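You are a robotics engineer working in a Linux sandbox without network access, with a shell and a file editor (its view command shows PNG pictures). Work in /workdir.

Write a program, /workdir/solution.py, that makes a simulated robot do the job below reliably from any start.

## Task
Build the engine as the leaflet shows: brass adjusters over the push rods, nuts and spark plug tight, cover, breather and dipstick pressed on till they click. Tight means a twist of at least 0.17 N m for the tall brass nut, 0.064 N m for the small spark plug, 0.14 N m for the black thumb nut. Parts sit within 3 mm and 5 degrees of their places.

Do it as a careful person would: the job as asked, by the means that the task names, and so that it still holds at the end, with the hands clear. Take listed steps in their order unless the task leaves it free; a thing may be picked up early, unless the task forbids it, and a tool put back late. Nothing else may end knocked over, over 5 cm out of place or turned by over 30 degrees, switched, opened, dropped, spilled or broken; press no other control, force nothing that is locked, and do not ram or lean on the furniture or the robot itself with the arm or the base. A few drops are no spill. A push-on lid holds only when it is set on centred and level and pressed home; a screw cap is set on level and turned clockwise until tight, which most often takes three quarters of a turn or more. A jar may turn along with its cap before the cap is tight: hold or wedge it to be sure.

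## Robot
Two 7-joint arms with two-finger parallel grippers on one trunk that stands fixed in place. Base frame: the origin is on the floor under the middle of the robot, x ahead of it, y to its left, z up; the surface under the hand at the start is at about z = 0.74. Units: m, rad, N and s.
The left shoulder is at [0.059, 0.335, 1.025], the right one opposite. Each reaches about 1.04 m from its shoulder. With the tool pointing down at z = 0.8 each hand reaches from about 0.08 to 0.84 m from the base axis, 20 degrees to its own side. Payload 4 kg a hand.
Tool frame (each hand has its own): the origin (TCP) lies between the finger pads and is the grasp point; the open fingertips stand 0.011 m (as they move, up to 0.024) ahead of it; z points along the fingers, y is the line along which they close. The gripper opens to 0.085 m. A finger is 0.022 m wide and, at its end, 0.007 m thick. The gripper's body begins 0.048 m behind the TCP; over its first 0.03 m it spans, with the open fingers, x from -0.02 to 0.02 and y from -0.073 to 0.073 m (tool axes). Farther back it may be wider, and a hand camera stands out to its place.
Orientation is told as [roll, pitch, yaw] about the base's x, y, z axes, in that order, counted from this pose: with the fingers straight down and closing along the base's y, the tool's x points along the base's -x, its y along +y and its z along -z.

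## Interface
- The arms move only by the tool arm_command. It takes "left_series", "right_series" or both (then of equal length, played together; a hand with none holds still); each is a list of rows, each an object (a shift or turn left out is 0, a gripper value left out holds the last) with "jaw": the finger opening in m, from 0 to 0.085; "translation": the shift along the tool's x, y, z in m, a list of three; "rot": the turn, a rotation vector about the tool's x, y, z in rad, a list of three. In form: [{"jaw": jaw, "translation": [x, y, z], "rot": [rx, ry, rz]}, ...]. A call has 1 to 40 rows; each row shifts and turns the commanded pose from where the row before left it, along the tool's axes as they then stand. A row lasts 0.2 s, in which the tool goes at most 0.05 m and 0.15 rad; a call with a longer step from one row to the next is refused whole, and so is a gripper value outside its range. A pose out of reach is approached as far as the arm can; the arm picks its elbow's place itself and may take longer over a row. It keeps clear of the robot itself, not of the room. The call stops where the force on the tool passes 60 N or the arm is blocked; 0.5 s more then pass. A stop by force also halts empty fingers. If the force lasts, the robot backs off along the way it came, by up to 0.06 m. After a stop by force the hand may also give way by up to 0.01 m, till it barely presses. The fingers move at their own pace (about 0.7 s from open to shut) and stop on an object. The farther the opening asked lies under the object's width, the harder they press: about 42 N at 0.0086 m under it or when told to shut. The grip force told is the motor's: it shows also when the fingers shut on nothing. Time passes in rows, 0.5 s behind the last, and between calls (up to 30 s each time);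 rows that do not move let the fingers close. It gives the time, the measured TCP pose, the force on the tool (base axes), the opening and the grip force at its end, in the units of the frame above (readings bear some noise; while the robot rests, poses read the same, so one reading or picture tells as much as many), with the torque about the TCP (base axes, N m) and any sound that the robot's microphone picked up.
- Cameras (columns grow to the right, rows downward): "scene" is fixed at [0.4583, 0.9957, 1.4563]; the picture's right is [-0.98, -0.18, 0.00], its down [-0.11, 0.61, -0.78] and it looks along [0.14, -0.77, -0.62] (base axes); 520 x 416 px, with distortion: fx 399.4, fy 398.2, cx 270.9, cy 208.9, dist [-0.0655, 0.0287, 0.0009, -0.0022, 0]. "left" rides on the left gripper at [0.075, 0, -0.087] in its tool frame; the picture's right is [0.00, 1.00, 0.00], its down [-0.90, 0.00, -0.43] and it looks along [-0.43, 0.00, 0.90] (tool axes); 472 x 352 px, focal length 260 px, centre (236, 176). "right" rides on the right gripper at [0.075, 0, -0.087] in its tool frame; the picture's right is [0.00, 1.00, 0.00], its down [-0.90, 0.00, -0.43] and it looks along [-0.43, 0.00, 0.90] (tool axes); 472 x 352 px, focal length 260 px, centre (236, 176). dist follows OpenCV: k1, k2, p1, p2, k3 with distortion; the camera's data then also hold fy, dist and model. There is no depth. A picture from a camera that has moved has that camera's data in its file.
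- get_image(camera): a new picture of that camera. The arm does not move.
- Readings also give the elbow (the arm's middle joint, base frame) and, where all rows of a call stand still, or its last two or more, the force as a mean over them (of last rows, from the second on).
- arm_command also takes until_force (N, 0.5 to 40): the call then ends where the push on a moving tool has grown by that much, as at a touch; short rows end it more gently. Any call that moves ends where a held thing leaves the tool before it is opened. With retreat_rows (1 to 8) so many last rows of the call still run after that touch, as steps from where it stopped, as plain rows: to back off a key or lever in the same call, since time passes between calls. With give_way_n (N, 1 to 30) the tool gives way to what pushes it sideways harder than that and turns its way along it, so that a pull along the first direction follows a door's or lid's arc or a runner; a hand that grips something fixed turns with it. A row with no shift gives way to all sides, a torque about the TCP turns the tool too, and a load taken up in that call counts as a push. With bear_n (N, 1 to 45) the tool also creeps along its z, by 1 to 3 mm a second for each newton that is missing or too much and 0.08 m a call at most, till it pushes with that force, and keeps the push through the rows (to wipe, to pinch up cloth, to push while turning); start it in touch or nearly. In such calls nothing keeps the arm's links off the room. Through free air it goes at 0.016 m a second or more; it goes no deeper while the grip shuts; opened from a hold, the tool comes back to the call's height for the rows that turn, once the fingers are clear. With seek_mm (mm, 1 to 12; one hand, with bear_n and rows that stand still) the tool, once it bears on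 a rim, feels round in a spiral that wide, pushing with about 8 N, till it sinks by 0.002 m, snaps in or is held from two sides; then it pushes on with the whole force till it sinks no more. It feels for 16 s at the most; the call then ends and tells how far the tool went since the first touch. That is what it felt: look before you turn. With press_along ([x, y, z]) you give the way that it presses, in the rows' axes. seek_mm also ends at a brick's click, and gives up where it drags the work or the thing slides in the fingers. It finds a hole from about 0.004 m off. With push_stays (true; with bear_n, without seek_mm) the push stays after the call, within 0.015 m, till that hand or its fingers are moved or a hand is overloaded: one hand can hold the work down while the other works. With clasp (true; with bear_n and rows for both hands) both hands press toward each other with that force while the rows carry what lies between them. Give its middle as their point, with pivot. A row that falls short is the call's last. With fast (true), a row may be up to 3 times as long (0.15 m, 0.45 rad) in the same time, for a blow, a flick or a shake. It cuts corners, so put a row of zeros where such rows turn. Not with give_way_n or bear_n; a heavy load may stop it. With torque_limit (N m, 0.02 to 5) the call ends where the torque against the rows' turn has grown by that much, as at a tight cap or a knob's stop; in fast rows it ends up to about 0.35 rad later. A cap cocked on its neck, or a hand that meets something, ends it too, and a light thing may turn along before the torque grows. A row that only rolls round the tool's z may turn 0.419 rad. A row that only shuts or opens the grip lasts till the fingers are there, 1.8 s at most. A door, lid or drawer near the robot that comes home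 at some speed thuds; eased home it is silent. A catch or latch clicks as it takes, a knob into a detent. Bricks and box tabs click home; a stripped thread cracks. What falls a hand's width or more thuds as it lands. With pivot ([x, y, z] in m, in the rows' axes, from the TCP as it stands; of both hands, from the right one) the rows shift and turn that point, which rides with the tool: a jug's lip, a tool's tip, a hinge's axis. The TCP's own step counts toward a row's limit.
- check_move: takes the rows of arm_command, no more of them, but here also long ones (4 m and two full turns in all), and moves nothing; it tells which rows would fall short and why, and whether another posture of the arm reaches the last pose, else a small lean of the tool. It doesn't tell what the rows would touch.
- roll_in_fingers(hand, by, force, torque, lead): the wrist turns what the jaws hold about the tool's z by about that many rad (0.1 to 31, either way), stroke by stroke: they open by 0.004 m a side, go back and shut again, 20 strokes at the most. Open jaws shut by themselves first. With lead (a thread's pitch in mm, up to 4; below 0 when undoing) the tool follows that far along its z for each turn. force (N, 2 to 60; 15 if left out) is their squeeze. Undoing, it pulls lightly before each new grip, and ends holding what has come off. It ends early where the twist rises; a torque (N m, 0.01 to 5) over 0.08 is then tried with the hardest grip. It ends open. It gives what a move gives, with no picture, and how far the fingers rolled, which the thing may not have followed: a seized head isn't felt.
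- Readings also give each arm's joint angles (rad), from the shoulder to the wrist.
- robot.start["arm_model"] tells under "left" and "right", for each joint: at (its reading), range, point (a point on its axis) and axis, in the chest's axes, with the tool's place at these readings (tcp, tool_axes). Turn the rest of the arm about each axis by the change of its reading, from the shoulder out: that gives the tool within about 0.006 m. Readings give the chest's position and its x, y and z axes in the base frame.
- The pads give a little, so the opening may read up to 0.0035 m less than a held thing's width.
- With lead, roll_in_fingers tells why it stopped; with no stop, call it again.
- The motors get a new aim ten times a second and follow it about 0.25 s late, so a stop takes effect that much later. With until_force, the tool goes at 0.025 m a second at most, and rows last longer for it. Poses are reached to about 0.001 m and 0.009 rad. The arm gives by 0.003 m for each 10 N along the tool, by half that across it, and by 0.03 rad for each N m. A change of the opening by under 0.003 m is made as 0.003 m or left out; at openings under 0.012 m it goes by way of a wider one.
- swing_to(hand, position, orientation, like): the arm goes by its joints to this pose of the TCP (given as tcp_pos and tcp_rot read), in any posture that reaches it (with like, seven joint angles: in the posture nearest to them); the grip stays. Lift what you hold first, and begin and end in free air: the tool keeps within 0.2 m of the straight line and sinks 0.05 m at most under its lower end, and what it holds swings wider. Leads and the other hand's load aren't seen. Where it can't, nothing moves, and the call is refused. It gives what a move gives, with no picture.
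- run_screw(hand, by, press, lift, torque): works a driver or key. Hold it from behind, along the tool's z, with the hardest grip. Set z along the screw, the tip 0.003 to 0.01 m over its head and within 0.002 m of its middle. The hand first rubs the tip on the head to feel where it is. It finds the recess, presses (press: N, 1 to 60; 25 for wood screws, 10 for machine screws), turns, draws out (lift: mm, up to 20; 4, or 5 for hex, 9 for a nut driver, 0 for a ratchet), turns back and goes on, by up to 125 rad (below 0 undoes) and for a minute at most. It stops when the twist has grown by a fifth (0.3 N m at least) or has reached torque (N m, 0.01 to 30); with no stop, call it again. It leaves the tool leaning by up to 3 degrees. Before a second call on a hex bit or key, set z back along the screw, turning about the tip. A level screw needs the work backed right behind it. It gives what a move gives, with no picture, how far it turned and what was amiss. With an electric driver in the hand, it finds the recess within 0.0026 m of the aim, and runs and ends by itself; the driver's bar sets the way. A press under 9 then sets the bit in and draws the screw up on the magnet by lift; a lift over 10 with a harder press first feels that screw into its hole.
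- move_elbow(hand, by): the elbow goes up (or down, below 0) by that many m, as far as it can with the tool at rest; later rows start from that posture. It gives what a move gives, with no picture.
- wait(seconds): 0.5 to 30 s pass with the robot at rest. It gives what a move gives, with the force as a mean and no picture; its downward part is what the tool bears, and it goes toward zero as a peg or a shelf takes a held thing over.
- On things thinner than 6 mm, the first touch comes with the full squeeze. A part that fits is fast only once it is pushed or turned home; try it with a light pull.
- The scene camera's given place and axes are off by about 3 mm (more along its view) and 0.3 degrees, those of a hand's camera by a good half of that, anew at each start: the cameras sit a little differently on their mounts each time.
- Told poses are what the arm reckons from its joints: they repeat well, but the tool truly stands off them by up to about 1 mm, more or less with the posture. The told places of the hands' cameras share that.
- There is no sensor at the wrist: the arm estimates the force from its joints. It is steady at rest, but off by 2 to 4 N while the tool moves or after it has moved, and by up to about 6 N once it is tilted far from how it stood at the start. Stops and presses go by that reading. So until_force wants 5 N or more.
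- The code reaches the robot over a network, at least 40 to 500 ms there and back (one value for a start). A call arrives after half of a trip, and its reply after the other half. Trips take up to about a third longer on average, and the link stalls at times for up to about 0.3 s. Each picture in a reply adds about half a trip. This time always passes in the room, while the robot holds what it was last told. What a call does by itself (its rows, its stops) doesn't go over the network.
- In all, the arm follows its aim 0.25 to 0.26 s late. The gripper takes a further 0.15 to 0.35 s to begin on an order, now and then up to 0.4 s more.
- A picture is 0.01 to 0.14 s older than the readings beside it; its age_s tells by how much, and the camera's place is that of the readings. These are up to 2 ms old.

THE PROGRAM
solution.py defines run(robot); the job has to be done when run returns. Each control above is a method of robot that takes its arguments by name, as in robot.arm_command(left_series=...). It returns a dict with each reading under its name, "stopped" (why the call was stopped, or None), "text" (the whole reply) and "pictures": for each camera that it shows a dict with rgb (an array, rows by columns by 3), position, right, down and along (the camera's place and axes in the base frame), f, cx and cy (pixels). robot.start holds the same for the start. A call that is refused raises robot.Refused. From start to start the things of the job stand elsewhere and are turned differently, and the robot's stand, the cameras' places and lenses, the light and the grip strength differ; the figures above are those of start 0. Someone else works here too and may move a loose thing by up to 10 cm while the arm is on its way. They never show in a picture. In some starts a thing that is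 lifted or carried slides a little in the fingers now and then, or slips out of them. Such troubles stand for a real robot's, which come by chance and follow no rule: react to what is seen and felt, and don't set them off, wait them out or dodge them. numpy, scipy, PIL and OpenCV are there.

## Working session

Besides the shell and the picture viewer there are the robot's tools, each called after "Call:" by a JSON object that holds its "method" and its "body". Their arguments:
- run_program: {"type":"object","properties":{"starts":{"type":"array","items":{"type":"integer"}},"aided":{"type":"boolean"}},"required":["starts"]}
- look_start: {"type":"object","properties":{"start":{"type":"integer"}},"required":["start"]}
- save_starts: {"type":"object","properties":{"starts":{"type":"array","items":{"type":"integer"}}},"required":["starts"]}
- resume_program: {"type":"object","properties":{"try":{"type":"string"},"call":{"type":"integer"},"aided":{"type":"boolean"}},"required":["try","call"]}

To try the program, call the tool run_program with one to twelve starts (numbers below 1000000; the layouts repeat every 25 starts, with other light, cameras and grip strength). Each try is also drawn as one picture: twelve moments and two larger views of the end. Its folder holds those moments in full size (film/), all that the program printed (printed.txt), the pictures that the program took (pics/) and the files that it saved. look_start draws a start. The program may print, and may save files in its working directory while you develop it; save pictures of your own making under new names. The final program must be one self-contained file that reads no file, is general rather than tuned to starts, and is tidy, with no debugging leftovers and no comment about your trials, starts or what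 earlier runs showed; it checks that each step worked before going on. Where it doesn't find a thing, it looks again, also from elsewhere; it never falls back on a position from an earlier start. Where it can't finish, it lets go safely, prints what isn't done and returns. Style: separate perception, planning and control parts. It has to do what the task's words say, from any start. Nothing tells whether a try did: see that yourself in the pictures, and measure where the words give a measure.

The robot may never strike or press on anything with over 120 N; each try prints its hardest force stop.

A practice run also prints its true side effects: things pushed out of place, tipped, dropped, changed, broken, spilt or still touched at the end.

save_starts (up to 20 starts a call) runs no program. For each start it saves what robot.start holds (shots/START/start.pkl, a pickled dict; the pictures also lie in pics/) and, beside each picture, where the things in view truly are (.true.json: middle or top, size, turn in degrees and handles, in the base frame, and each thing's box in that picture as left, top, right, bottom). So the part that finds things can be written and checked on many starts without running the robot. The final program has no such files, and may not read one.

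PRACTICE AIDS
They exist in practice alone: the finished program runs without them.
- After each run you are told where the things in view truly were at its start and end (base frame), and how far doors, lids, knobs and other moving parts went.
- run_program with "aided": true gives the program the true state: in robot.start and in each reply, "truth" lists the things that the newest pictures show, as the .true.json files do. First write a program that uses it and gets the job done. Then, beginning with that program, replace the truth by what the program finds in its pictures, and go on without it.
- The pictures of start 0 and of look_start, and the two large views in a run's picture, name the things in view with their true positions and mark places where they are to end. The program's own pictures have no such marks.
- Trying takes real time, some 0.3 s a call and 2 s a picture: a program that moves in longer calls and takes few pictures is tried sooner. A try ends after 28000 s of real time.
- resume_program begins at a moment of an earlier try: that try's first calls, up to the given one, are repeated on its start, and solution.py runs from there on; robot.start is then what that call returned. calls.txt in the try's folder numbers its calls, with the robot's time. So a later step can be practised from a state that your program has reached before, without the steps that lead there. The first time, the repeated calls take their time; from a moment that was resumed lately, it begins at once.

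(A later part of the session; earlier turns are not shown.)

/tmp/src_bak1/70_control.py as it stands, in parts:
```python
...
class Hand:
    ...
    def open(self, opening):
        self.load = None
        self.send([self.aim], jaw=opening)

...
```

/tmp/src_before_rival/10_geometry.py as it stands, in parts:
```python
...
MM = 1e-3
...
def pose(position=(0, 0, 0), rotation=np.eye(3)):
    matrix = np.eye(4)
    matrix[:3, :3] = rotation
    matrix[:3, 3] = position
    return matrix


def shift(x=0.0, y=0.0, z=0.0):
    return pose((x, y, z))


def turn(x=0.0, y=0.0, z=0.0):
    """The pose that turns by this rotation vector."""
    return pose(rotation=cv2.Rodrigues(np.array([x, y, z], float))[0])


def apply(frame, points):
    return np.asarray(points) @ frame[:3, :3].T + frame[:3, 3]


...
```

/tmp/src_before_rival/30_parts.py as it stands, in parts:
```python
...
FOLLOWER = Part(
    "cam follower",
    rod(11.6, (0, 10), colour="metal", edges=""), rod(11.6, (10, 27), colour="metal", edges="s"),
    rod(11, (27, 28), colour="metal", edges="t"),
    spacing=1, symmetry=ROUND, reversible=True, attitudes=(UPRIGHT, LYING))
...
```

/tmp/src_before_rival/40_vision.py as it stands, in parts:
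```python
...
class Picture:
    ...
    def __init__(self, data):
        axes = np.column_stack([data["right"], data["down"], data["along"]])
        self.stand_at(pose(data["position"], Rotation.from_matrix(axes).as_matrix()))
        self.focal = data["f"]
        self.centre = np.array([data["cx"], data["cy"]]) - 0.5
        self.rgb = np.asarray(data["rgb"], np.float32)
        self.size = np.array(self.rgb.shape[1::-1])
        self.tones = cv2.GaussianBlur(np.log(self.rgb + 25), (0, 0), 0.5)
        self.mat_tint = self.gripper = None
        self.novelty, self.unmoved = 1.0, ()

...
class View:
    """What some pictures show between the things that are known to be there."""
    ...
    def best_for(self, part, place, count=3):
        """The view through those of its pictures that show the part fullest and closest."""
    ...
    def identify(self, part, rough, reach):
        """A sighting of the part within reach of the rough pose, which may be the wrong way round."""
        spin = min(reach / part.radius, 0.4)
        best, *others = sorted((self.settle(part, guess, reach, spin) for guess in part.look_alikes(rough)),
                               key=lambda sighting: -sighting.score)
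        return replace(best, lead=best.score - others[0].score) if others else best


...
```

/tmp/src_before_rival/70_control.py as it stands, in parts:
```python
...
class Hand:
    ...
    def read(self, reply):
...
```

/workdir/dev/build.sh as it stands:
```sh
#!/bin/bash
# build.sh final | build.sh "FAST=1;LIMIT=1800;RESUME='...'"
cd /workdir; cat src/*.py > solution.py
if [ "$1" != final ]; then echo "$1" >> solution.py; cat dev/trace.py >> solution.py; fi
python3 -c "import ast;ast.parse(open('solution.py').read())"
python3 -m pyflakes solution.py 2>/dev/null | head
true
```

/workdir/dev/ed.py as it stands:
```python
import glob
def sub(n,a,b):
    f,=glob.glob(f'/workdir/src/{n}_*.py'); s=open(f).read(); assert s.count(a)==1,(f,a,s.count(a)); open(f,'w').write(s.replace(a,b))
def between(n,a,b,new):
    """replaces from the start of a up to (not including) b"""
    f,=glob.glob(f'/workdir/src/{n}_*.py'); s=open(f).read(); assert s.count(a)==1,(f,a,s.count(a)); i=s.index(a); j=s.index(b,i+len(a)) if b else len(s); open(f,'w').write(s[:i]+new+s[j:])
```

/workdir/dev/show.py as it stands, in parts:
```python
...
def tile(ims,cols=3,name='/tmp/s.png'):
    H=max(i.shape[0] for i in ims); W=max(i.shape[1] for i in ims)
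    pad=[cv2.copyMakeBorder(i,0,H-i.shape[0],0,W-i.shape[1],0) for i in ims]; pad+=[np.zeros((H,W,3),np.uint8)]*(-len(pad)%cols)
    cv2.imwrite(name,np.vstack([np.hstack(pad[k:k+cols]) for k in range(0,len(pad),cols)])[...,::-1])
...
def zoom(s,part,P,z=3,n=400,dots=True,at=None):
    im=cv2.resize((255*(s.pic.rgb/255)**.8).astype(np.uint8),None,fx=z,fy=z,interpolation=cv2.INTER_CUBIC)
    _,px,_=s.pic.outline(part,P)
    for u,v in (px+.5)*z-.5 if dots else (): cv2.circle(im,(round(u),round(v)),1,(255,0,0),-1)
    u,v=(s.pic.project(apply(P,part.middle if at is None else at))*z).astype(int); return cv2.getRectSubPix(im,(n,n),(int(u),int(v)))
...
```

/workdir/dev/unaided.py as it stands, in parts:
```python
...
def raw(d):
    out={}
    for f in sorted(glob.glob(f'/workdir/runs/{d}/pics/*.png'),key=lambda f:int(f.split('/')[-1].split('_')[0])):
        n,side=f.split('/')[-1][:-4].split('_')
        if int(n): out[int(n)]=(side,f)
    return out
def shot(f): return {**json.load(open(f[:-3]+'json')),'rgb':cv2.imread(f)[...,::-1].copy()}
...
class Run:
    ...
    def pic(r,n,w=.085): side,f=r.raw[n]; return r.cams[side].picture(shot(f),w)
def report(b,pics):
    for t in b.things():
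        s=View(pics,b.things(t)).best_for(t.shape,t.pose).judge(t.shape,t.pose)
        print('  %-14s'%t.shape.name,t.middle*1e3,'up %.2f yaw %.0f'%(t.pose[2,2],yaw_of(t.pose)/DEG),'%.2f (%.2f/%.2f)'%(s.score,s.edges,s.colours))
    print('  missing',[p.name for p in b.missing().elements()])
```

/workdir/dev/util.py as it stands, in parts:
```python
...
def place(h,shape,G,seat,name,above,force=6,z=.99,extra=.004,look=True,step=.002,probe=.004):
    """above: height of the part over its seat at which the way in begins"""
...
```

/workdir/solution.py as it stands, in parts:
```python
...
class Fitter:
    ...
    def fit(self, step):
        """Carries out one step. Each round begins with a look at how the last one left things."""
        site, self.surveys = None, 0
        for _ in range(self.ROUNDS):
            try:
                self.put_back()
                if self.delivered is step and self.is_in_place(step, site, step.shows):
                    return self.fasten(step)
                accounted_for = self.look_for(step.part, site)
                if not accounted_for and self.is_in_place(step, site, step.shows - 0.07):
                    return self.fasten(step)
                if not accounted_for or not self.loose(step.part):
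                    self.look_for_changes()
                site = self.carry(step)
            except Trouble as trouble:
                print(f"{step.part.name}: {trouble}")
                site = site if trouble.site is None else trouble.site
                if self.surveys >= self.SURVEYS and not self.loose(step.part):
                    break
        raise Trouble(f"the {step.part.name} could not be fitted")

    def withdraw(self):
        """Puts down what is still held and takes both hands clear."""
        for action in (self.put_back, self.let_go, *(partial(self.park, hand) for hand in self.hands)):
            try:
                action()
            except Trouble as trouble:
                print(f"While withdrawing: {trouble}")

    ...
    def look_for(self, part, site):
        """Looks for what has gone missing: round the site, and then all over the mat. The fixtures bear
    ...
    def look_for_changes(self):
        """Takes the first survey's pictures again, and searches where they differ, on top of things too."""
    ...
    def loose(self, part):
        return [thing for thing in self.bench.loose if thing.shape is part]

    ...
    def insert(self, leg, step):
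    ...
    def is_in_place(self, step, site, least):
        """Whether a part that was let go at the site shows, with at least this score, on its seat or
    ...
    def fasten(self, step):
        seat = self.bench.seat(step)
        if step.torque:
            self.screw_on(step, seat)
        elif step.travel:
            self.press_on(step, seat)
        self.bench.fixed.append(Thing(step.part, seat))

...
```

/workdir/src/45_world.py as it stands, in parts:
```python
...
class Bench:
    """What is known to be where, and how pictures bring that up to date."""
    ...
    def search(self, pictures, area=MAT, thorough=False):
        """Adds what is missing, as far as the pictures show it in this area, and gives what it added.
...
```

```bash
cd /workdir; cp /tmp/src_before_rival/* src/; python3 - <<'EOF'
import sys; sys.path.insert(0,'dev')
from ed import *
sub(80,'''                if self.delivered is step and self.is_in_place(step, site, step.shows):
                    return self.fasten(step)
                accounted_for = self.look_for(step.part, site)
                if not accounted_for and self.is_in_place(step, site, step.shows - 0.07):
                    return self.fasten(step)
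                if not accounted_for or not self.loose(step.part):
                    self.look_for_changes()
''','''                if self.has_arrived(step, site):
                    return self.fasten(step)
''')
sub(80,'''    def withdraw(self):
''','''    def has_arrived(self, step, site):
        """Whether the part, last let go at the site, is in its place. If that is in doubt, it is looked
        for elsewhere; a faint sighting in its place counts only when it turns up nowhere else."""
        delivered, faint, plain = self.delivered is step, step.shows - 0.07, step.shows + 0.07
        if delivered and self.is_in_place(step, site, step.shows):
            return True
        lost = not self.look_for(step.part, site)
        if lost and self.is_in_place(step, site, faint if delivered else plain):
            return True
        if lost or not self.loose(step.part):
            self.look_for_changes()
        return lost and not delivered and self.is_in_place(step, site, faint)

    def withdraw(self):
''')
EOF
dev/build.sh final; awk 'length>120' solution.py | wc -l; wc -l solution.py; grep -n "print(\|open(\|pickle\|truth" solution.py; cp solution.py dev/versions/final_v4.py; rm -rf dev/versions/src_v4; cp -r src dev/versions/src_v4
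```

```text
0
2439 solution.py
2062:                print(f"{step.part.name}: {trouble}")
2087:                print(f"While withdrawing: {trouble}")
2438:        print(f"Stopped: {trouble}. Not done: {', '.join(step.part.name for step in fitter.to_do)}.")
```

Call:
{"method": "run_program", "body": {"starts": [24,317,320,303]}}

```text
start 24: the program ran to its end; ended at 1502 s after 679 calls; force stops 0; side effects: none; picture: runs/063_start24/film.png
truly, at the start (base frame, m): cam follower middle [0.849, 0.045, 0.754], turned -109.0 degrees; push rod middle [0.7, -0.241, 0.791], turned -90.0 degrees; cam follower middle [0.66, 0.022, 0.746], turned -89.0 degrees; push rod middle [0.7, -0.283, 0.791], turned -90.0 degrees; yellow base gasket middle [0.7, 0.332, 0.753], turned -88.0 degrees; cylinder barrel middle [0.384, 0.252, 0.768], turned -24.0 degrees; copper head gasket middle [0.7, 0.468, 0.753], turned -93.0 degrees; finned cylinder head middle [0.515, 0.513, 0.774], turned -10.0 degrees; rocker assembly middle [0.489, -0.291, 0.756], turned -119.0 degrees; tall brass nut middle [0.777, 0.012, 0.751], turned -27.0 degrees; tall brass nut middle [0.444, 0.025, 0.751], turned -167.0 degrees; tall brass nut middle [0.475, -0.231, 0.751], turned -60.0 degrees; tall brass nut middle [0.819, -0.239, 0.751], turned -47.0 degrees; small spark plug middle [0.7, -0.199, 0.78], turned -90.0 degrees; black thumb nut middle [0.689, 0.091, 0.747], turned 45.0 degrees; red rocker cover middle [0.362, -0.301, 0.762], turned 23.0 degrees
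truly, at the end (base frame, m): cam follower middle [0.527, 0.11, 0.817], turned -103.0 degrees; push rod middle [0.7, -0.241, 0.791], turned -90.0 degrees; cam follower middle [0.66, 0.022, 0.746], turned -89.0 degrees; push rod middle [0.7, -0.283, 0.791], turned -90.0 degrees; yellow base gasket middle [0.7, 0.332, 0.753], turned -88.0 degrees; cylinder barrel middle [0.384, 0.252, 0.768], turned -24.0 degrees; copper head gasket middle [0.7, 0.468, 0.753], turned -93.0 degrees; finned cylinder head middle [0.515, 0.513, 0.774], turned -10.0 degrees; rocker assembly middle [0.489, -0.291, 0.756], turned -119.0 degrees; tall brass nut middle [0.777, 0.012, 0.751], turned -27.0 degrees; tall brass nut middle [0.444, 0.025, 0.751], turned -167.0 degrees; tall brass nut middle [0.475, -0.231, 0.751], turned -60.0 degrees; tall brass nut middle [0.819, -0.239, 0.751], turned -47.0 degrees; small spark plug middle [0.38, -0.059, 0.773], turned -90.0 degrees; black thumb nut middle [0.689, 0.091, 0.747], turned 45.0 degrees; red rocker cover middle [0.362, -0.301, 0.762], turned 23.0 degrees
cam follower: the fingers did not close on the cam follower as they should
cam follower: the cam follower is not where it was
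cam follower: no cam follower is in sight and within reach
cam follower: the cam follower is not where it was
cam follower: there is no room to grip the cam follower
cam follower: no cam follower is in sight and within reach
cam follower: the cam follower does not come up
Stopped: the cam follower could not be fitted. Not done: cam follower, base gasket, barrel, head gasket, cylinder head, brass nut, brass nut, brass nut, brass nut, spark plug, push rod, push rod, rocker, thumb nut, rocker cover, dipstick, breather.

start 317: the program ran to its end; ended at 2500 s after 686 calls; force stops 0; side effects: none; picture: runs/063_start317/film.png
truly, at the start (base frame, m): cam follower middle [0.426, 0.112, 0.754], turned 158.0 degrees; push rod middle [0.7, -0.241, 0.791], turned -90.0 degrees; push rod middle [0.7, -0.283, 0.791], turned -90.0 degrees; yellow base gasket middle [0.7, 0.332, 0.753], turned -88.0 degrees; cylinder barrel middle [0.403, 0.309, 0.768], turned -153.0 degrees; copper head gasket middle [0.7, 0.468, 0.753], turned -93.0 degrees; finned cylinder head middle [0.459, 0.488, 0.774], turned 0.0 degrees; rocker assembly middle [0.582, -0.211, 0.756], turned 128.0 degrees; tall brass nut middle [0.765, -0.262, 0.751], turned 154.0 degrees; tall brass nut middle [0.421, -0.114, 0.751], turned 11.0 degrees; tall brass nut middle [0.72, 0.071, 0.751], turned 66.0 degrees; tall brass nut middle [0.795, -0.043, 0.751], turned -169.0 degrees; small spark plug middle [0.7, -0.199, 0.78], turned -90.0 degrees; black thumb nut middle [0.679, -0.045, 0.747], turned -140.0 degrees; red rocker cover middle [0.61, -0.355, 0.762], turned 87.0 degrees; blue breather middle [0.844, -0.06, 0.754], turned 173.0 degrees
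truly, at the end (base frame, m): yellow base gasket middle [0.563, 0.1, 0.821], turned -90.0 degrees; cylinder barrel middle [0.563, 0.1, 0.849], turned -90.0 degrees; copper head gasket middle [0.562, 0.1, 0.878], turned -90.0 degrees; finned cylinder head middle [0.563, 0.1, 0.913], turned -90.0 degrees; blue breather middle [0.6, -0.008, 0.824], turned -127.0 degrees; yellow dipstick middle [0.538, -0.008, 0.823], turned -136.0 degrees
barrel: the fingers met something at the barrel

start 320: the program ran to its end; ended at 3160 s after 1182 calls; force stops 0; side effects: none; picture: runs/063_start320/film.png
truly, at the start (base frame, m): cam follower middle [0.647, -0.257, 0.754], turned 159.0 degrees; push rod middle [0.7, -0.291, 0.791], turned -90.0 degrees; cam follower middle [0.662, 0.003, 0.754], turned -65.0 degrees; push rod middle [0.7, -0.333, 0.791], turned -90.0 degrees; yellow base gasket middle [0.7, 0.282, 0.753], turned -88.0 degrees; cylinder barrel middle [0.475, 0.249, 0.768], turned 101.0 degrees; copper head gasket middle [0.7, 0.418, 0.753], turned -93.0 degrees; finned cylinder head middle [0.435, 0.471, 0.774], turned 24.0 degrees; rocker assembly middle [0.615, -0.493, 0.756], turned -106.0 degrees; tall brass nut middle [0.798, -0.346, 0.751], turned 54.0 degrees; tall brass nut middle [0.702, 0.035, 0.751], turned 87.0 degrees; tall brass nut middle [0.435, -0.292, 0.751], turned 135.0 degrees; tall brass nut middle [0.387, -0.024, 0.751], turned -179.0 degrees; small spark plug middle [0.7, -0.249, 0.78], turned -90.0 degrees; black thumb nut middle [0.434, -0.185, 0.747], turned -73.0 degrees; red rocker cover middle [0.57, -0.396, 0.762], turned -21.0 degrees
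truly, at the end (base frame, m): push rod middle [0.7, -0.291, 0.791], turned -90.0 degrees; push rod middle [0.7, -0.333, 0.791], turned -90.0 degrees; yellow base gasket middle [0.562, 0.05, 0.821], turned -90.0 degrees; cylinder barrel middle [0.563, 0.05, 0.849], turned -90.0 degrees; finned cylinder head middle [0.562, 0.05, 0.913], turned -90.0 degrees; tall brass nut middle [0.559, -0.024, 0.804], turned 116.0 degrees; tall brass nut middle [0.6, 0.09, 0.92], turned 160.0 degrees; tall brass nut middle [0.54, 0.01, 0.92], turned -73.0 degrees; tall brass nut middle [0.6, 0.01, 0.92], turned -96.0 degrees; small spark plug middle [0.7, -0.249, 0.78], turned -90.0 degrees; black thumb nut middle [0.434, -0.185, 0.747], turned -73.0 degrees; red rocker cover middle [0.57, -0.396, 0.762], turned -21.0 degrees; blue breather middle [0.623, -0.131, 0.754], turned -155.0 degrees; yellow dipstick middle [0.601, -0.307, 0.749], turned -22.0 degrees
cam follower: something is in the way of the cam follower
cam follower: the cam follower slipped out
brass nut: the brass nut slipped out
brass nut: no brass nut is in sight and within reach
brass nut: no brass nut is in sight and within reach
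brass nut: no brass nut is in sight and within reach
brass nut: no brass nut is in sight and within reach
brass nut: no brass nut is in sight and within reach
brass nut: no brass nut is in sight and within reach
Stopped: the brass nut could not be fitted. Not done: brass nut, spark plug, push rod, push rod, rocker, thumb nut, rocker cover, dipstick, breather.

start 303: the program ran to its end; ended at 2756 s after 769 calls; force stops 0; side effects: none; picture: runs/063_start303/film.png
truly, at the start (base frame, m): cam follower middle [0.696, 0.021, 0.754], turned -128.0 degrees; push rod middle [0.7, -0.241, 0.791], turned -90.0 degrees; cam follower middle [0.583, -0.114, 0.754], turned 90.0 degrees; push rod middle [0.7, -0.283, 0.791], turned -90.0 degrees; yellow base gasket middle [0.7, 0.332, 0.753], turned -88.0 degrees; cylinder barrel middle [0.498, 0.316, 0.768], turned -101.0 degrees; copper head gasket middle [0.7, 0.468, 0.753], turned -93.0 degrees; finned cylinder head middle [0.441, 0.52, 0.774], turned 123.0 degrees; rocker assembly middle [0.372, -0.094, 0.756], turned -29.0 degrees; tall brass nut middle [0.749, -0.242, 0.751], turned -47.0 degrees; tall brass nut middle [0.784, -0.022, 0.751], turned 18.0 degrees; tall brass nut middle [0.571, -0.169, 0.751], turned 78.0 degrees; tall brass nut middle [0.423, 0.116, 0.751], turned -144.0 degrees; small spark plug middle [0.7, -0.199, 0.78], turned -90.0 degrees; black thumb nut middle [0.684, 0.156, 0.747], turned -87.0 degrees; red rocker cover middle [0.735, -0.435, 0.762], turned 110.0 degrees
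truly, at the end (base frame, m): yellow base gasket middle [0.563, 0.099, 0.821], turned -90.0 degrees; cylinder barrel middle [0.563, 0.099, 0.849], turned -90.0 degrees; copper head gasket middle [0.563, 0.1, 0.878], turned -90.0 degrees; finned cylinder head middle [0.563, 0.1, 0.913], turned -90.0 degrees; tall brass nut middle [0.6, 0.14, 0.92], turned -171.0 degrees; small spark plug middle [0.6, 0.101, 0.927], turned -44.0 degrees; blue breather middle [0.6, -0.008, 0.824], turned 42.0 degrees; yellow dipstick middle [0.538, -0.008, 0.823], turned -44.0 degrees
cam follower: the cam follower slipped out
rocker: the rocker slipped out
rocker: the fingers did not close on the rocker as they should
rocker cover: the rocker cover slipped out
```

```bash
cd /workdir; export OMP_NUM_THREADS=1; cat > /tmp/c24.py <<'EOF'
exec(open('/workdir/dev/unaided.py').read())
r=Run('063_start24'); pics=[r.pic(n) for n in r.ns[:10]]
b=Bench(); t=time.time(); b.search(pics,thorough=True); print(time.time()-t); report(b,pics)
pickle.dump([[(t.shape.name,t.pose) for t in l] for l in (b.fixed,b.loose)],open('/tmp/b24.pkl','wb'))
things=[t for t in b.things() if t.shape is not FOLLOWER]
v=View(pics,things)
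P=shift(.66,.022,.7458)@turn(z=0)@pose((0,0,0),FOLLOWER.rests[-1][:3,:3])@shift(*-FOLLOWER.middle)
s=v.best_for(FOLLOWER,P).identify(FOLLOWER,P,6*MM); print('true',s.score,s.edges,s.colours,apply(s.pose,FOLLOWER.middle))
ims=[]
class S: pass
for pl in [t.pose for t in b.loose if t.shape is FOLLOWER]+[s.pose]:
  for p in v.best_for(FOLLOWER,pl).pictures:
    o=S(); o.pic=p; ims.append(zoom(o,FOLLOWER,pl,z=4,n=320))
tile(ims)
print(r.ns)
EOF
python3 /tmp/c24.py
```

```text
157.2819366455078
  crankcase      [565.1  89.8 828.5] up 1.00 yaw 0 0.80 (0.68/0.94)
  leaflet        [934.3 332.8 872.1] up 1.00 yaw -1 0.85 (0.79/0.93)
  rack           [ 698.9 -219.5  765.5] up 1.00 yaw -0 0.67 (0.48/0.93)
  gasket rest    [699.4 394.8 746. ] up 1.00 yaw 180 0.62 (0.52/0.75)
  base gasket    [699.9 330.9 752.8] up 1.00 yaw 2 0.90 (0.81/1.00)
  head gasket    [699.9 467.6 752.8] up 1.00 yaw -3 0.87 (0.76/0.99)
  barrel         [384.1 252.  768. ] up 1.00 yaw 66 0.85 (0.75/0.95)
  cylinder head  [514.5 512.3 774.5] up 1.00 yaw 80 0.78 (0.61/1.00)
  rocker cover   [ 361.7 -300.9  762.5] up 1.00 yaw 113 0.89 (0.80/0.99)
  spark plug     [ 698.9 -198.5  780. ] up 1.00 yaw -0 0.64 (0.44/0.92)
  push rod       [ 698.9 -240.5  791. ] up 1.00 yaw -0 0.71 (0.50/1.00)
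  push rod       [ 698.8 -282.5  791. ] up 1.00 yaw -0 0.71 (0.50/1.00)
  breather       [ 601.1 -190.5  754.6] up 1.00 yaw 0 0.82 (0.68/0.99)
  dipstick       [ 582.5 -122.7  749.6] up 0.00 yaw 106 0.69 (0.58/0.81)
  brass nut      [ 474.6 -231.1  750.9] up 0.00 yaw -61 0.59 (0.37/0.93)
  brass nut      [ 817.8 -239.   750.9] up 0.00 yaw -47 0.66 (0.46/0.94)
  brass nut      [776.6  12.8 750.9] up 0.00 yaw -26 0.60 (0.39/0.92)
  brass nut      [444.9  24.9 750.7] up 0.24 yaw -167 0.58 (0.35/0.96)
  rocker         [ 488.6 -290.9  756.2] up 1.00 yaw -29 0.58 (0.43/0.77)
  thumb nut      [688.8  90.  747. ] up 1.00 yaw 0 0.76 (0.69/0.83)
  cam follower   [847.4  44.8 754. ] up 1.00 yaw 0 0.59 (0.35/0.99)
  cam follower   [ 713.7 -198.8  757.5] up 1.00 yaw 0 0.59 (0.34/1.00)
  missing []
true 0.4746228782878981 0.3006162535060536 0.7493502895037333 [0.7 0.  0.7]
[7, 11, 16, 19, 27, 31, 34, 38, 42, 45, 53, 59, 63, 67, 71, 80, 93, 101, 104, 120, 124, 134, 137, 141, 144, 148, 151, 154, 158, 161, 164, 168, 171, 174, 178, 181, 184, 190, 193, 196, 201, 204, 207, 213, 216, 220, 223, 228, 233, 236, 239, 242, 245, 251, 254, 257, 261, 264, 267, 270, 273, 277, 280, 283, 286, 289, 292, 296, 299, 302, 307, 310, 314, 317, 320, 323, 329, 332, 336, 339, 344, 349, 352, 355, 358, 361, 367, 370, 373, 376, 379, 382, 386, 389, 392, 395, 398, 401, 404, 410, 414, 417, 420, 423, 426, 432, 435, 438, 441, 444, 448, 451, 454, 457, 460, 465, 470, 473, 476, 479, 482, 487, 491, 494, 497, 500, 503, 506, 509, 512, 516, 519, 522, 525, 528, 533, 536, 539, 543, 546, 549, 554, 557, 560, 563, 569, 573, 576, 579, 582, 585, 590, 593, 596, 602, 607, 610, 613, 616, 619, 623, 626, 629, 632, 635, 640, 643, 646, 649, 652, 655, 661, 664, 667, 670, 673, 676, 679, 682, 685, 688, 694, 698, 701, 704, 707, 710, 715, 718, 721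, 724, 728]
```

View /tmp/s.png

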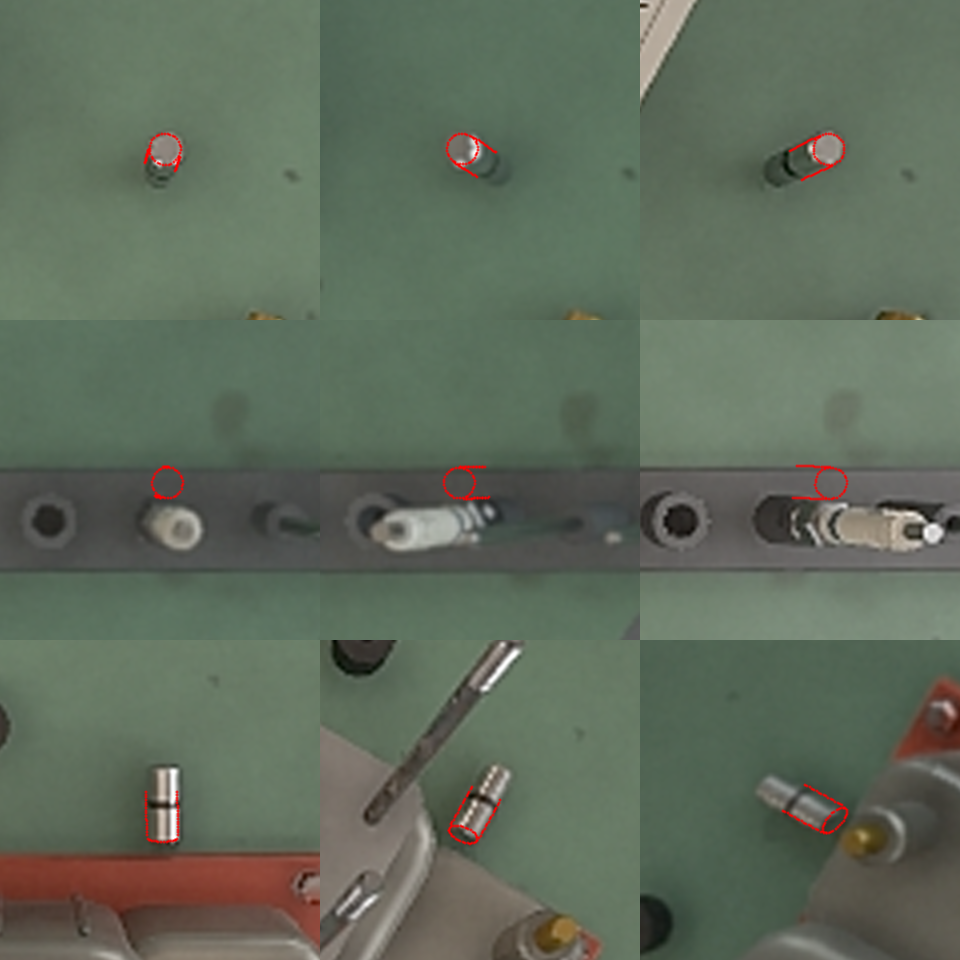

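```bash
cd /workdir; export OMP_NUM_THREADS=1; cat > /tmp/c320.py <<'EOF'
exec(open('/workdir/dev/unaided.py').read())
r=Run('063_start320'); X=np.array([.559,-.024,.804]); out=[]
for n in r.ns:
    if n<700: continue
    s=shot(r.raw[n][1]); d=X-s['position']; z=d@s['along']; u=s['cx']+s['f']*(d@s['right'])/z; v=s['cy']+s['f']*(d@s['down'])/z
    if z>0 and 30<u<440 and 30<v<260: out.append((z,n,u,v,s))
print([(n,round(z,2)) for z,n,*_ in out])
out.sort(key=lambda o:o[0]); ims=[]
for z,n,u,v,s in out[:20]:
    k=int(260*.07/z); im=cv2.resize(cv2.getRectSubPix(s['rgb'],(2*k,2*k),(u,v)),(280,280),interpolation=cv2.INTER_CUBIC); cv2.putText(im,str(n),(5,20),0,.7,(255,255,0),2); ims.append(im)
tile(ims,5)
EOF
python3 /tmp/c320.py; cat src/40_vision.py | sed -n 1,165p
```

```text
[(711, np.float64(0.34)), (716, np.float64(0.19)), (719, np.float64(0.19)), (722, np.float64(0.19)), (726, np.float64(0.24)), (742, np.float64(0.16)), (756, np.float64(0.24)), (761, np.float64(0.25)), (766, np.float64(0.34)), (797, np.float64(0.34)), (802, np.float64(0.34)), (833, np.float64(0.34)), (866, np.float64(0.39)), (875, np.float64(0.38)), (892, np.float64(0.25)), (895, np.float64(0.29)), (910, np.float64(0.34)), (939, np.float64(0.34)), (963, np.float64(0.19)), (966, np.float64(0.19)), (969, np.float64(0.19)), (973, np.float64(0.24)), (990, np.float64(0.16)), (1003, np.float64(0.24)), (1008, np.float64(0.24)), (1015, np.float64(0.28)), (1041, np.float64(0.38)), (1044, np.float64(0.38)), (1059, np.float64(0.34)), (1089, np.float64(0.34)), (1104, np.float64(0.19)), (1107, np.float64(0.19)), (1110, np.float64(0.19)), (1114, np.float64(0.24)), (1130, np.float64(0.16)), (1143, np.float64(0.24)), (1159, np.float64(0.23)), (1162, np.float64(0.34)), (1192, np.float64(0.34)), (1197, np.float64(0.34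)), (1227, np.float64(0.34)), (1242, np.float64(0.19)), (1245, np.float64(0.19)), (1248, np.float64(0.19))]


# =============================================================================
# Perception: pictures, and finding shapes in them by their colours and edges.
# =============================================================================

class Picture:
    """A picture with its camera's pose and, once these are known, the tint that the mat has to that
    camera and the gripper that shows in it."""

    def __init__(self, data):
        axes = np.column_stack([data["right"], data["down"], data["along"]])
        self.stand_at(pose(data["position"], Rotation.from_matrix(axes).as_matrix()))
        self.focal = data["f"]
        self.centre = np.array([data["cx"], data["cy"]]) - 0.5
        self.rgb = np.asarray(data["rgb"], np.float32)
        self.size = np.array(self.rgb.shape[1::-1])
        self.tones = cv2.GaussianBlur(np.log(self.rgb + 25), (0, 0), 0.5)
        self.mat_tint = self.gripper = None
        self.novelty, self.unmoved = 1.0, ()

    def stand_at(self, camera):
        self.camera, self.eye, self.to_camera = camera, camera[:3, 3], inverse(camera)

    def project(self, points):
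        local = apply(self.to_camera, points)
        return local[..., :2] / np.maximum(local[..., 2:], 1e-3) * self.focal + self.centre

    def frames(self, points, border=3):
        pixels = self.project(points)
        return ((pixels > border) & (pixels < self.size - 1 - border)).all(-1)

    def shows(self, points, things=()):
        """Which of the points are in the picture, hidden neither by the gripper nor by the things."""
        shown = self.frames(points)
        for screen in filter(None, [self.gripper, *things]):
            shown[shown] = ~screen.hides(points[shown], self.eye)
        return shown

    def share_of(self, shape, place, things=()):
        """How much (0 to 1) of the side that the shape turns to the camera is in view."""
        points = shape.visible_patches(place, self.eye, most=20)[0]
        return self.shows(points, things).sum() / max(len(points), 1)

    def outline(self, shape, place, things=()):
        """The edge points of the shape that show, with their pixels and normals in the picture."""
        points, tangents = shape.visible_edges(apply(inverse(place), self.eye))
        shown = self.shows(apply(place, points), things)
        points, tangents = points[shown], tangents[shown]
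        pixels = self.project(apply(place, points))
        runs = unit(self.project(apply(place, points + 0.1 * MM * tangents)) - pixels)
        return points, pixels, runs[:, ::-1] * [1, -1]

    def tints(self):
        """For each pixel, log(red / green), log(blue / green) and log(green)."""
        logs = np.log(cv2.GaussianBlur(self.rgb, (0, 0), 0.6) + 8)
        return np.stack([logs[..., 0] - logs[..., 1], logs[..., 2] - logs[..., 1], logs[..., 1]])

    @cached_property
    def colour_maps(self):
        """For each of the colours, how well each pixel matches it, with the mat as the yardstick."""
        tints = self.tints()
        greenish = (np.abs(tints[0] - self.mat_tint[0]) < 0.11) & (np.abs(tints[1] - self.mat_tint[1]) < 0.13)
        mat = np.median(tints[:, greenish], 1) if greenish.mean() > 0.02 else self.mat_tint
        tints = (tints - mat[:, None, None]).astype(np.float32)
        maps = [np.prod([np.clip(0.5 + np.minimum(tint - low, high - tint) / softness, 0, 1)
                         for tint, (low, high), softness in zip(tints, ranges, (0.08, 0.08, 0.25))], 0)
                for ranges in COLOURS.values()]
        return np.array(maps, np.float16)

    def compare_with(self, before, unmoved):
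        """Notes how new (0 to 1) each pixel is against an earlier picture from much the same place.
        The things that have not moved since then cannot account for what is new."""
        pixels = np.dstack(np.meshgrid(*map(np.arange, self.size)))
        rays = np.dstack([(pixels - self.centre) / self.focal, np.ones(pixels.shape[:2])])
        points = apply(self.camera, rays * 0.9 * (self.eye[2] - TABLE))
        change = cv2.GaussianBlur(self.tones - sample(before.tones, before.project(points)), (0, 0), 0.7)
        change = np.abs(change - np.median(change, (0, 1))).max(2)
        self.novelty = np.clip((cv2.GaussianBlur(change, (0, 0), 1.5) - np.median(change) - 0.04) / 0.06, 0, 1)
        self.unmoved = unmoved

    def discounted(self, things):
        """The same picture, but where the things may account for the colours or nothing is new,
        the colours count for less, and the mat is not missed."""
        masks = {is_red: np.zeros(self.size[::-1], np.uint8) for is_red in (False, True)}
        for thing in [self.gripper, *things]:
            for body in thing.shape.bodies if thing not in self.unmoved else ():
                corners = apply(thing.pose, body.corners)
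                if apply(self.to_camera, corners)[:, 2].min() > 0.01:
                    outline = cv2.convexHull(np.rint(self.project(corners)).astype(np.int32))
                    cv2.fillConvexPoly(masks[body.colour == "red"], outline, 1)
        anything, red = (cv2.dilate(mask, np.ones((5, 5))) > 0 for mask in masks.values())
        other = copy.copy(self)
        other.edge_maps, other.colour_maps = self.edge_maps, self.colour_maps.copy()
        for colour, layer in zip(COLOURS, other.colour_maps):
            layer[anything | red if colour == "red" else anything] *= 0.45 if self.unmoved else 0.65
        mat = np.where(anything | red, 0.8, self.colour_maps[COLOUR_NUMBERS["mat"]])
        other.colour_maps *= self.novelty
        other.colour_maps[COLOUR_NUMBERS["mat"]] = np.maximum(mat, 1 - self.novelty)
        return other

    @cached_property
    def edge_maps(self):
        """For each of twelve normals, how clearly an edge runs across it at each pixel."""
        across, down = (cv2.Scharr(self.tones, cv2.CV_32F, *d) / 32 for d in ((1, 0), (0, 1)))
        xx, xy, yy = ((a * b).sum(2) for a, b in ((across, across), (across, down), (down, down)))
        angles = np.arange(12) * math.pi / 6
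        maps = [((xx - yy) * math.cos(a) + 2 * xy * math.sin(a)) / (xx + yy + 0.06 ** 2) for a in angles]
        return np.array([cv2.GaussianBlur(m, (0, 0), 0.8) for m in maps], np.float16)

    def look_up(self, maps, layers, points):
        """The maps' values, each point in its own layer, where the points fall."""
        pixels = np.clip(np.rint(self.project(points)), 0, self.size - 1).astype(int)
        return maps[layers, pixels[..., 1], pixels[..., 0]].astype(np.float32)

    def edge_scores(self, shape, place, shifts, things=()):
        """How well the shape's edges lie on the picture's after each shift, and how many show."""
        points, _, normals = self.outline(shape, place, things)
        if len(points) < 8:
            return np.zeros(len(shifts)), 0
        some = some_of(np.arange(len(points)), 160)
        layers = np.rint(np.arctan2(normals[some, 1], normals[some, 0]) * 12 / math.pi).astype(int) % 12
        moved = apply(place, points[some]) + shifts[:, None]
        return self.look_up(self.edge_maps, layers, moved).mean(1), len(points)

    def colour_scores(self, shape, place, shifts, things=()):
        """How well the shape's colours match the picture's after each shift, and how many show."""
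        points, colours = shape.visible_patches(place, self.eye)
        shown = self.shows(points, things)
        if not shown.any():
            return np.zeros(len(shifts)), 0
        return self.look_up(self.colour_maps, colours[shown], points[shown] + shifts[:, None]).mean(1), shown.sum()

    def nearest_edges(self, pixels, normals, reach):
        """For each pixel, how far along its normal an edge lies, and how clear that is (0 to 1)."""
        steps = np.arange(-2 * math.ceil(reach) - 2, 2 * math.ceil(reach) + 3) / 2
        lines = pixels[:, None] + steps[:, None] * normals[:, None]
        aside = normals[:, None, ::-1] * [1, -1]
        profiles = sum(sample(self.tones, lines + k * aside) for k in (-0.8, 0, 0.8)) / 3
        slopes = np.linalg.norm(profiles[:, 2:] - profiles[:, :-2], axis=2)
        before, here, after = slopes[:, :-2], slopes[:, 1:-1], slopes[:, 2:]
        clarity = np.where((here >= before) & (here > after), here ** 2 / (here ** 2 + 0.12 ** 2), 0)
        offsets = steps[2:-2] + 0.25 * (after - before) / np.maximum(2 * here - before - after, 1e-6)
        best = np.argmax(clarity * np.sqrt(here) * np.exp(-(steps[2:-2] / reach) ** 2), 1)
        rows = np.arange(len(pixels))
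        return np.clip(offsets[rows, best], -reach - 1, reach + 1), clarity[rows, best]


def sample(image, pixels):
    """The image's values at an array (rows by columns by 2) of pixels."""
    return cv2.remap(image, pixels.astype(np.float32), None, cv2.INTER_LINEAR,
                     borderMode=cv2.BORDER_REPLICATE)


def grid(spans, step, axes=np.eye(3)):
    """Shifts on a grid that reaches this far to both sides along each of the axes."""
    lines = [np.arange(-round(span / step), round(span / step) + 1) * step for span in spans]
    return np.stack(np.meshgrid(*lines), -1).reshape(-1, len(spans)) @ axes[:, :len(spans)].T


@dataclass
class Sighting:
    """A pose for a shape, with how well its edges and its colours (0 to 1) bear it out,
    and by how much its score leads that of poses which look much the same."""
    pose: np.ndarray
```

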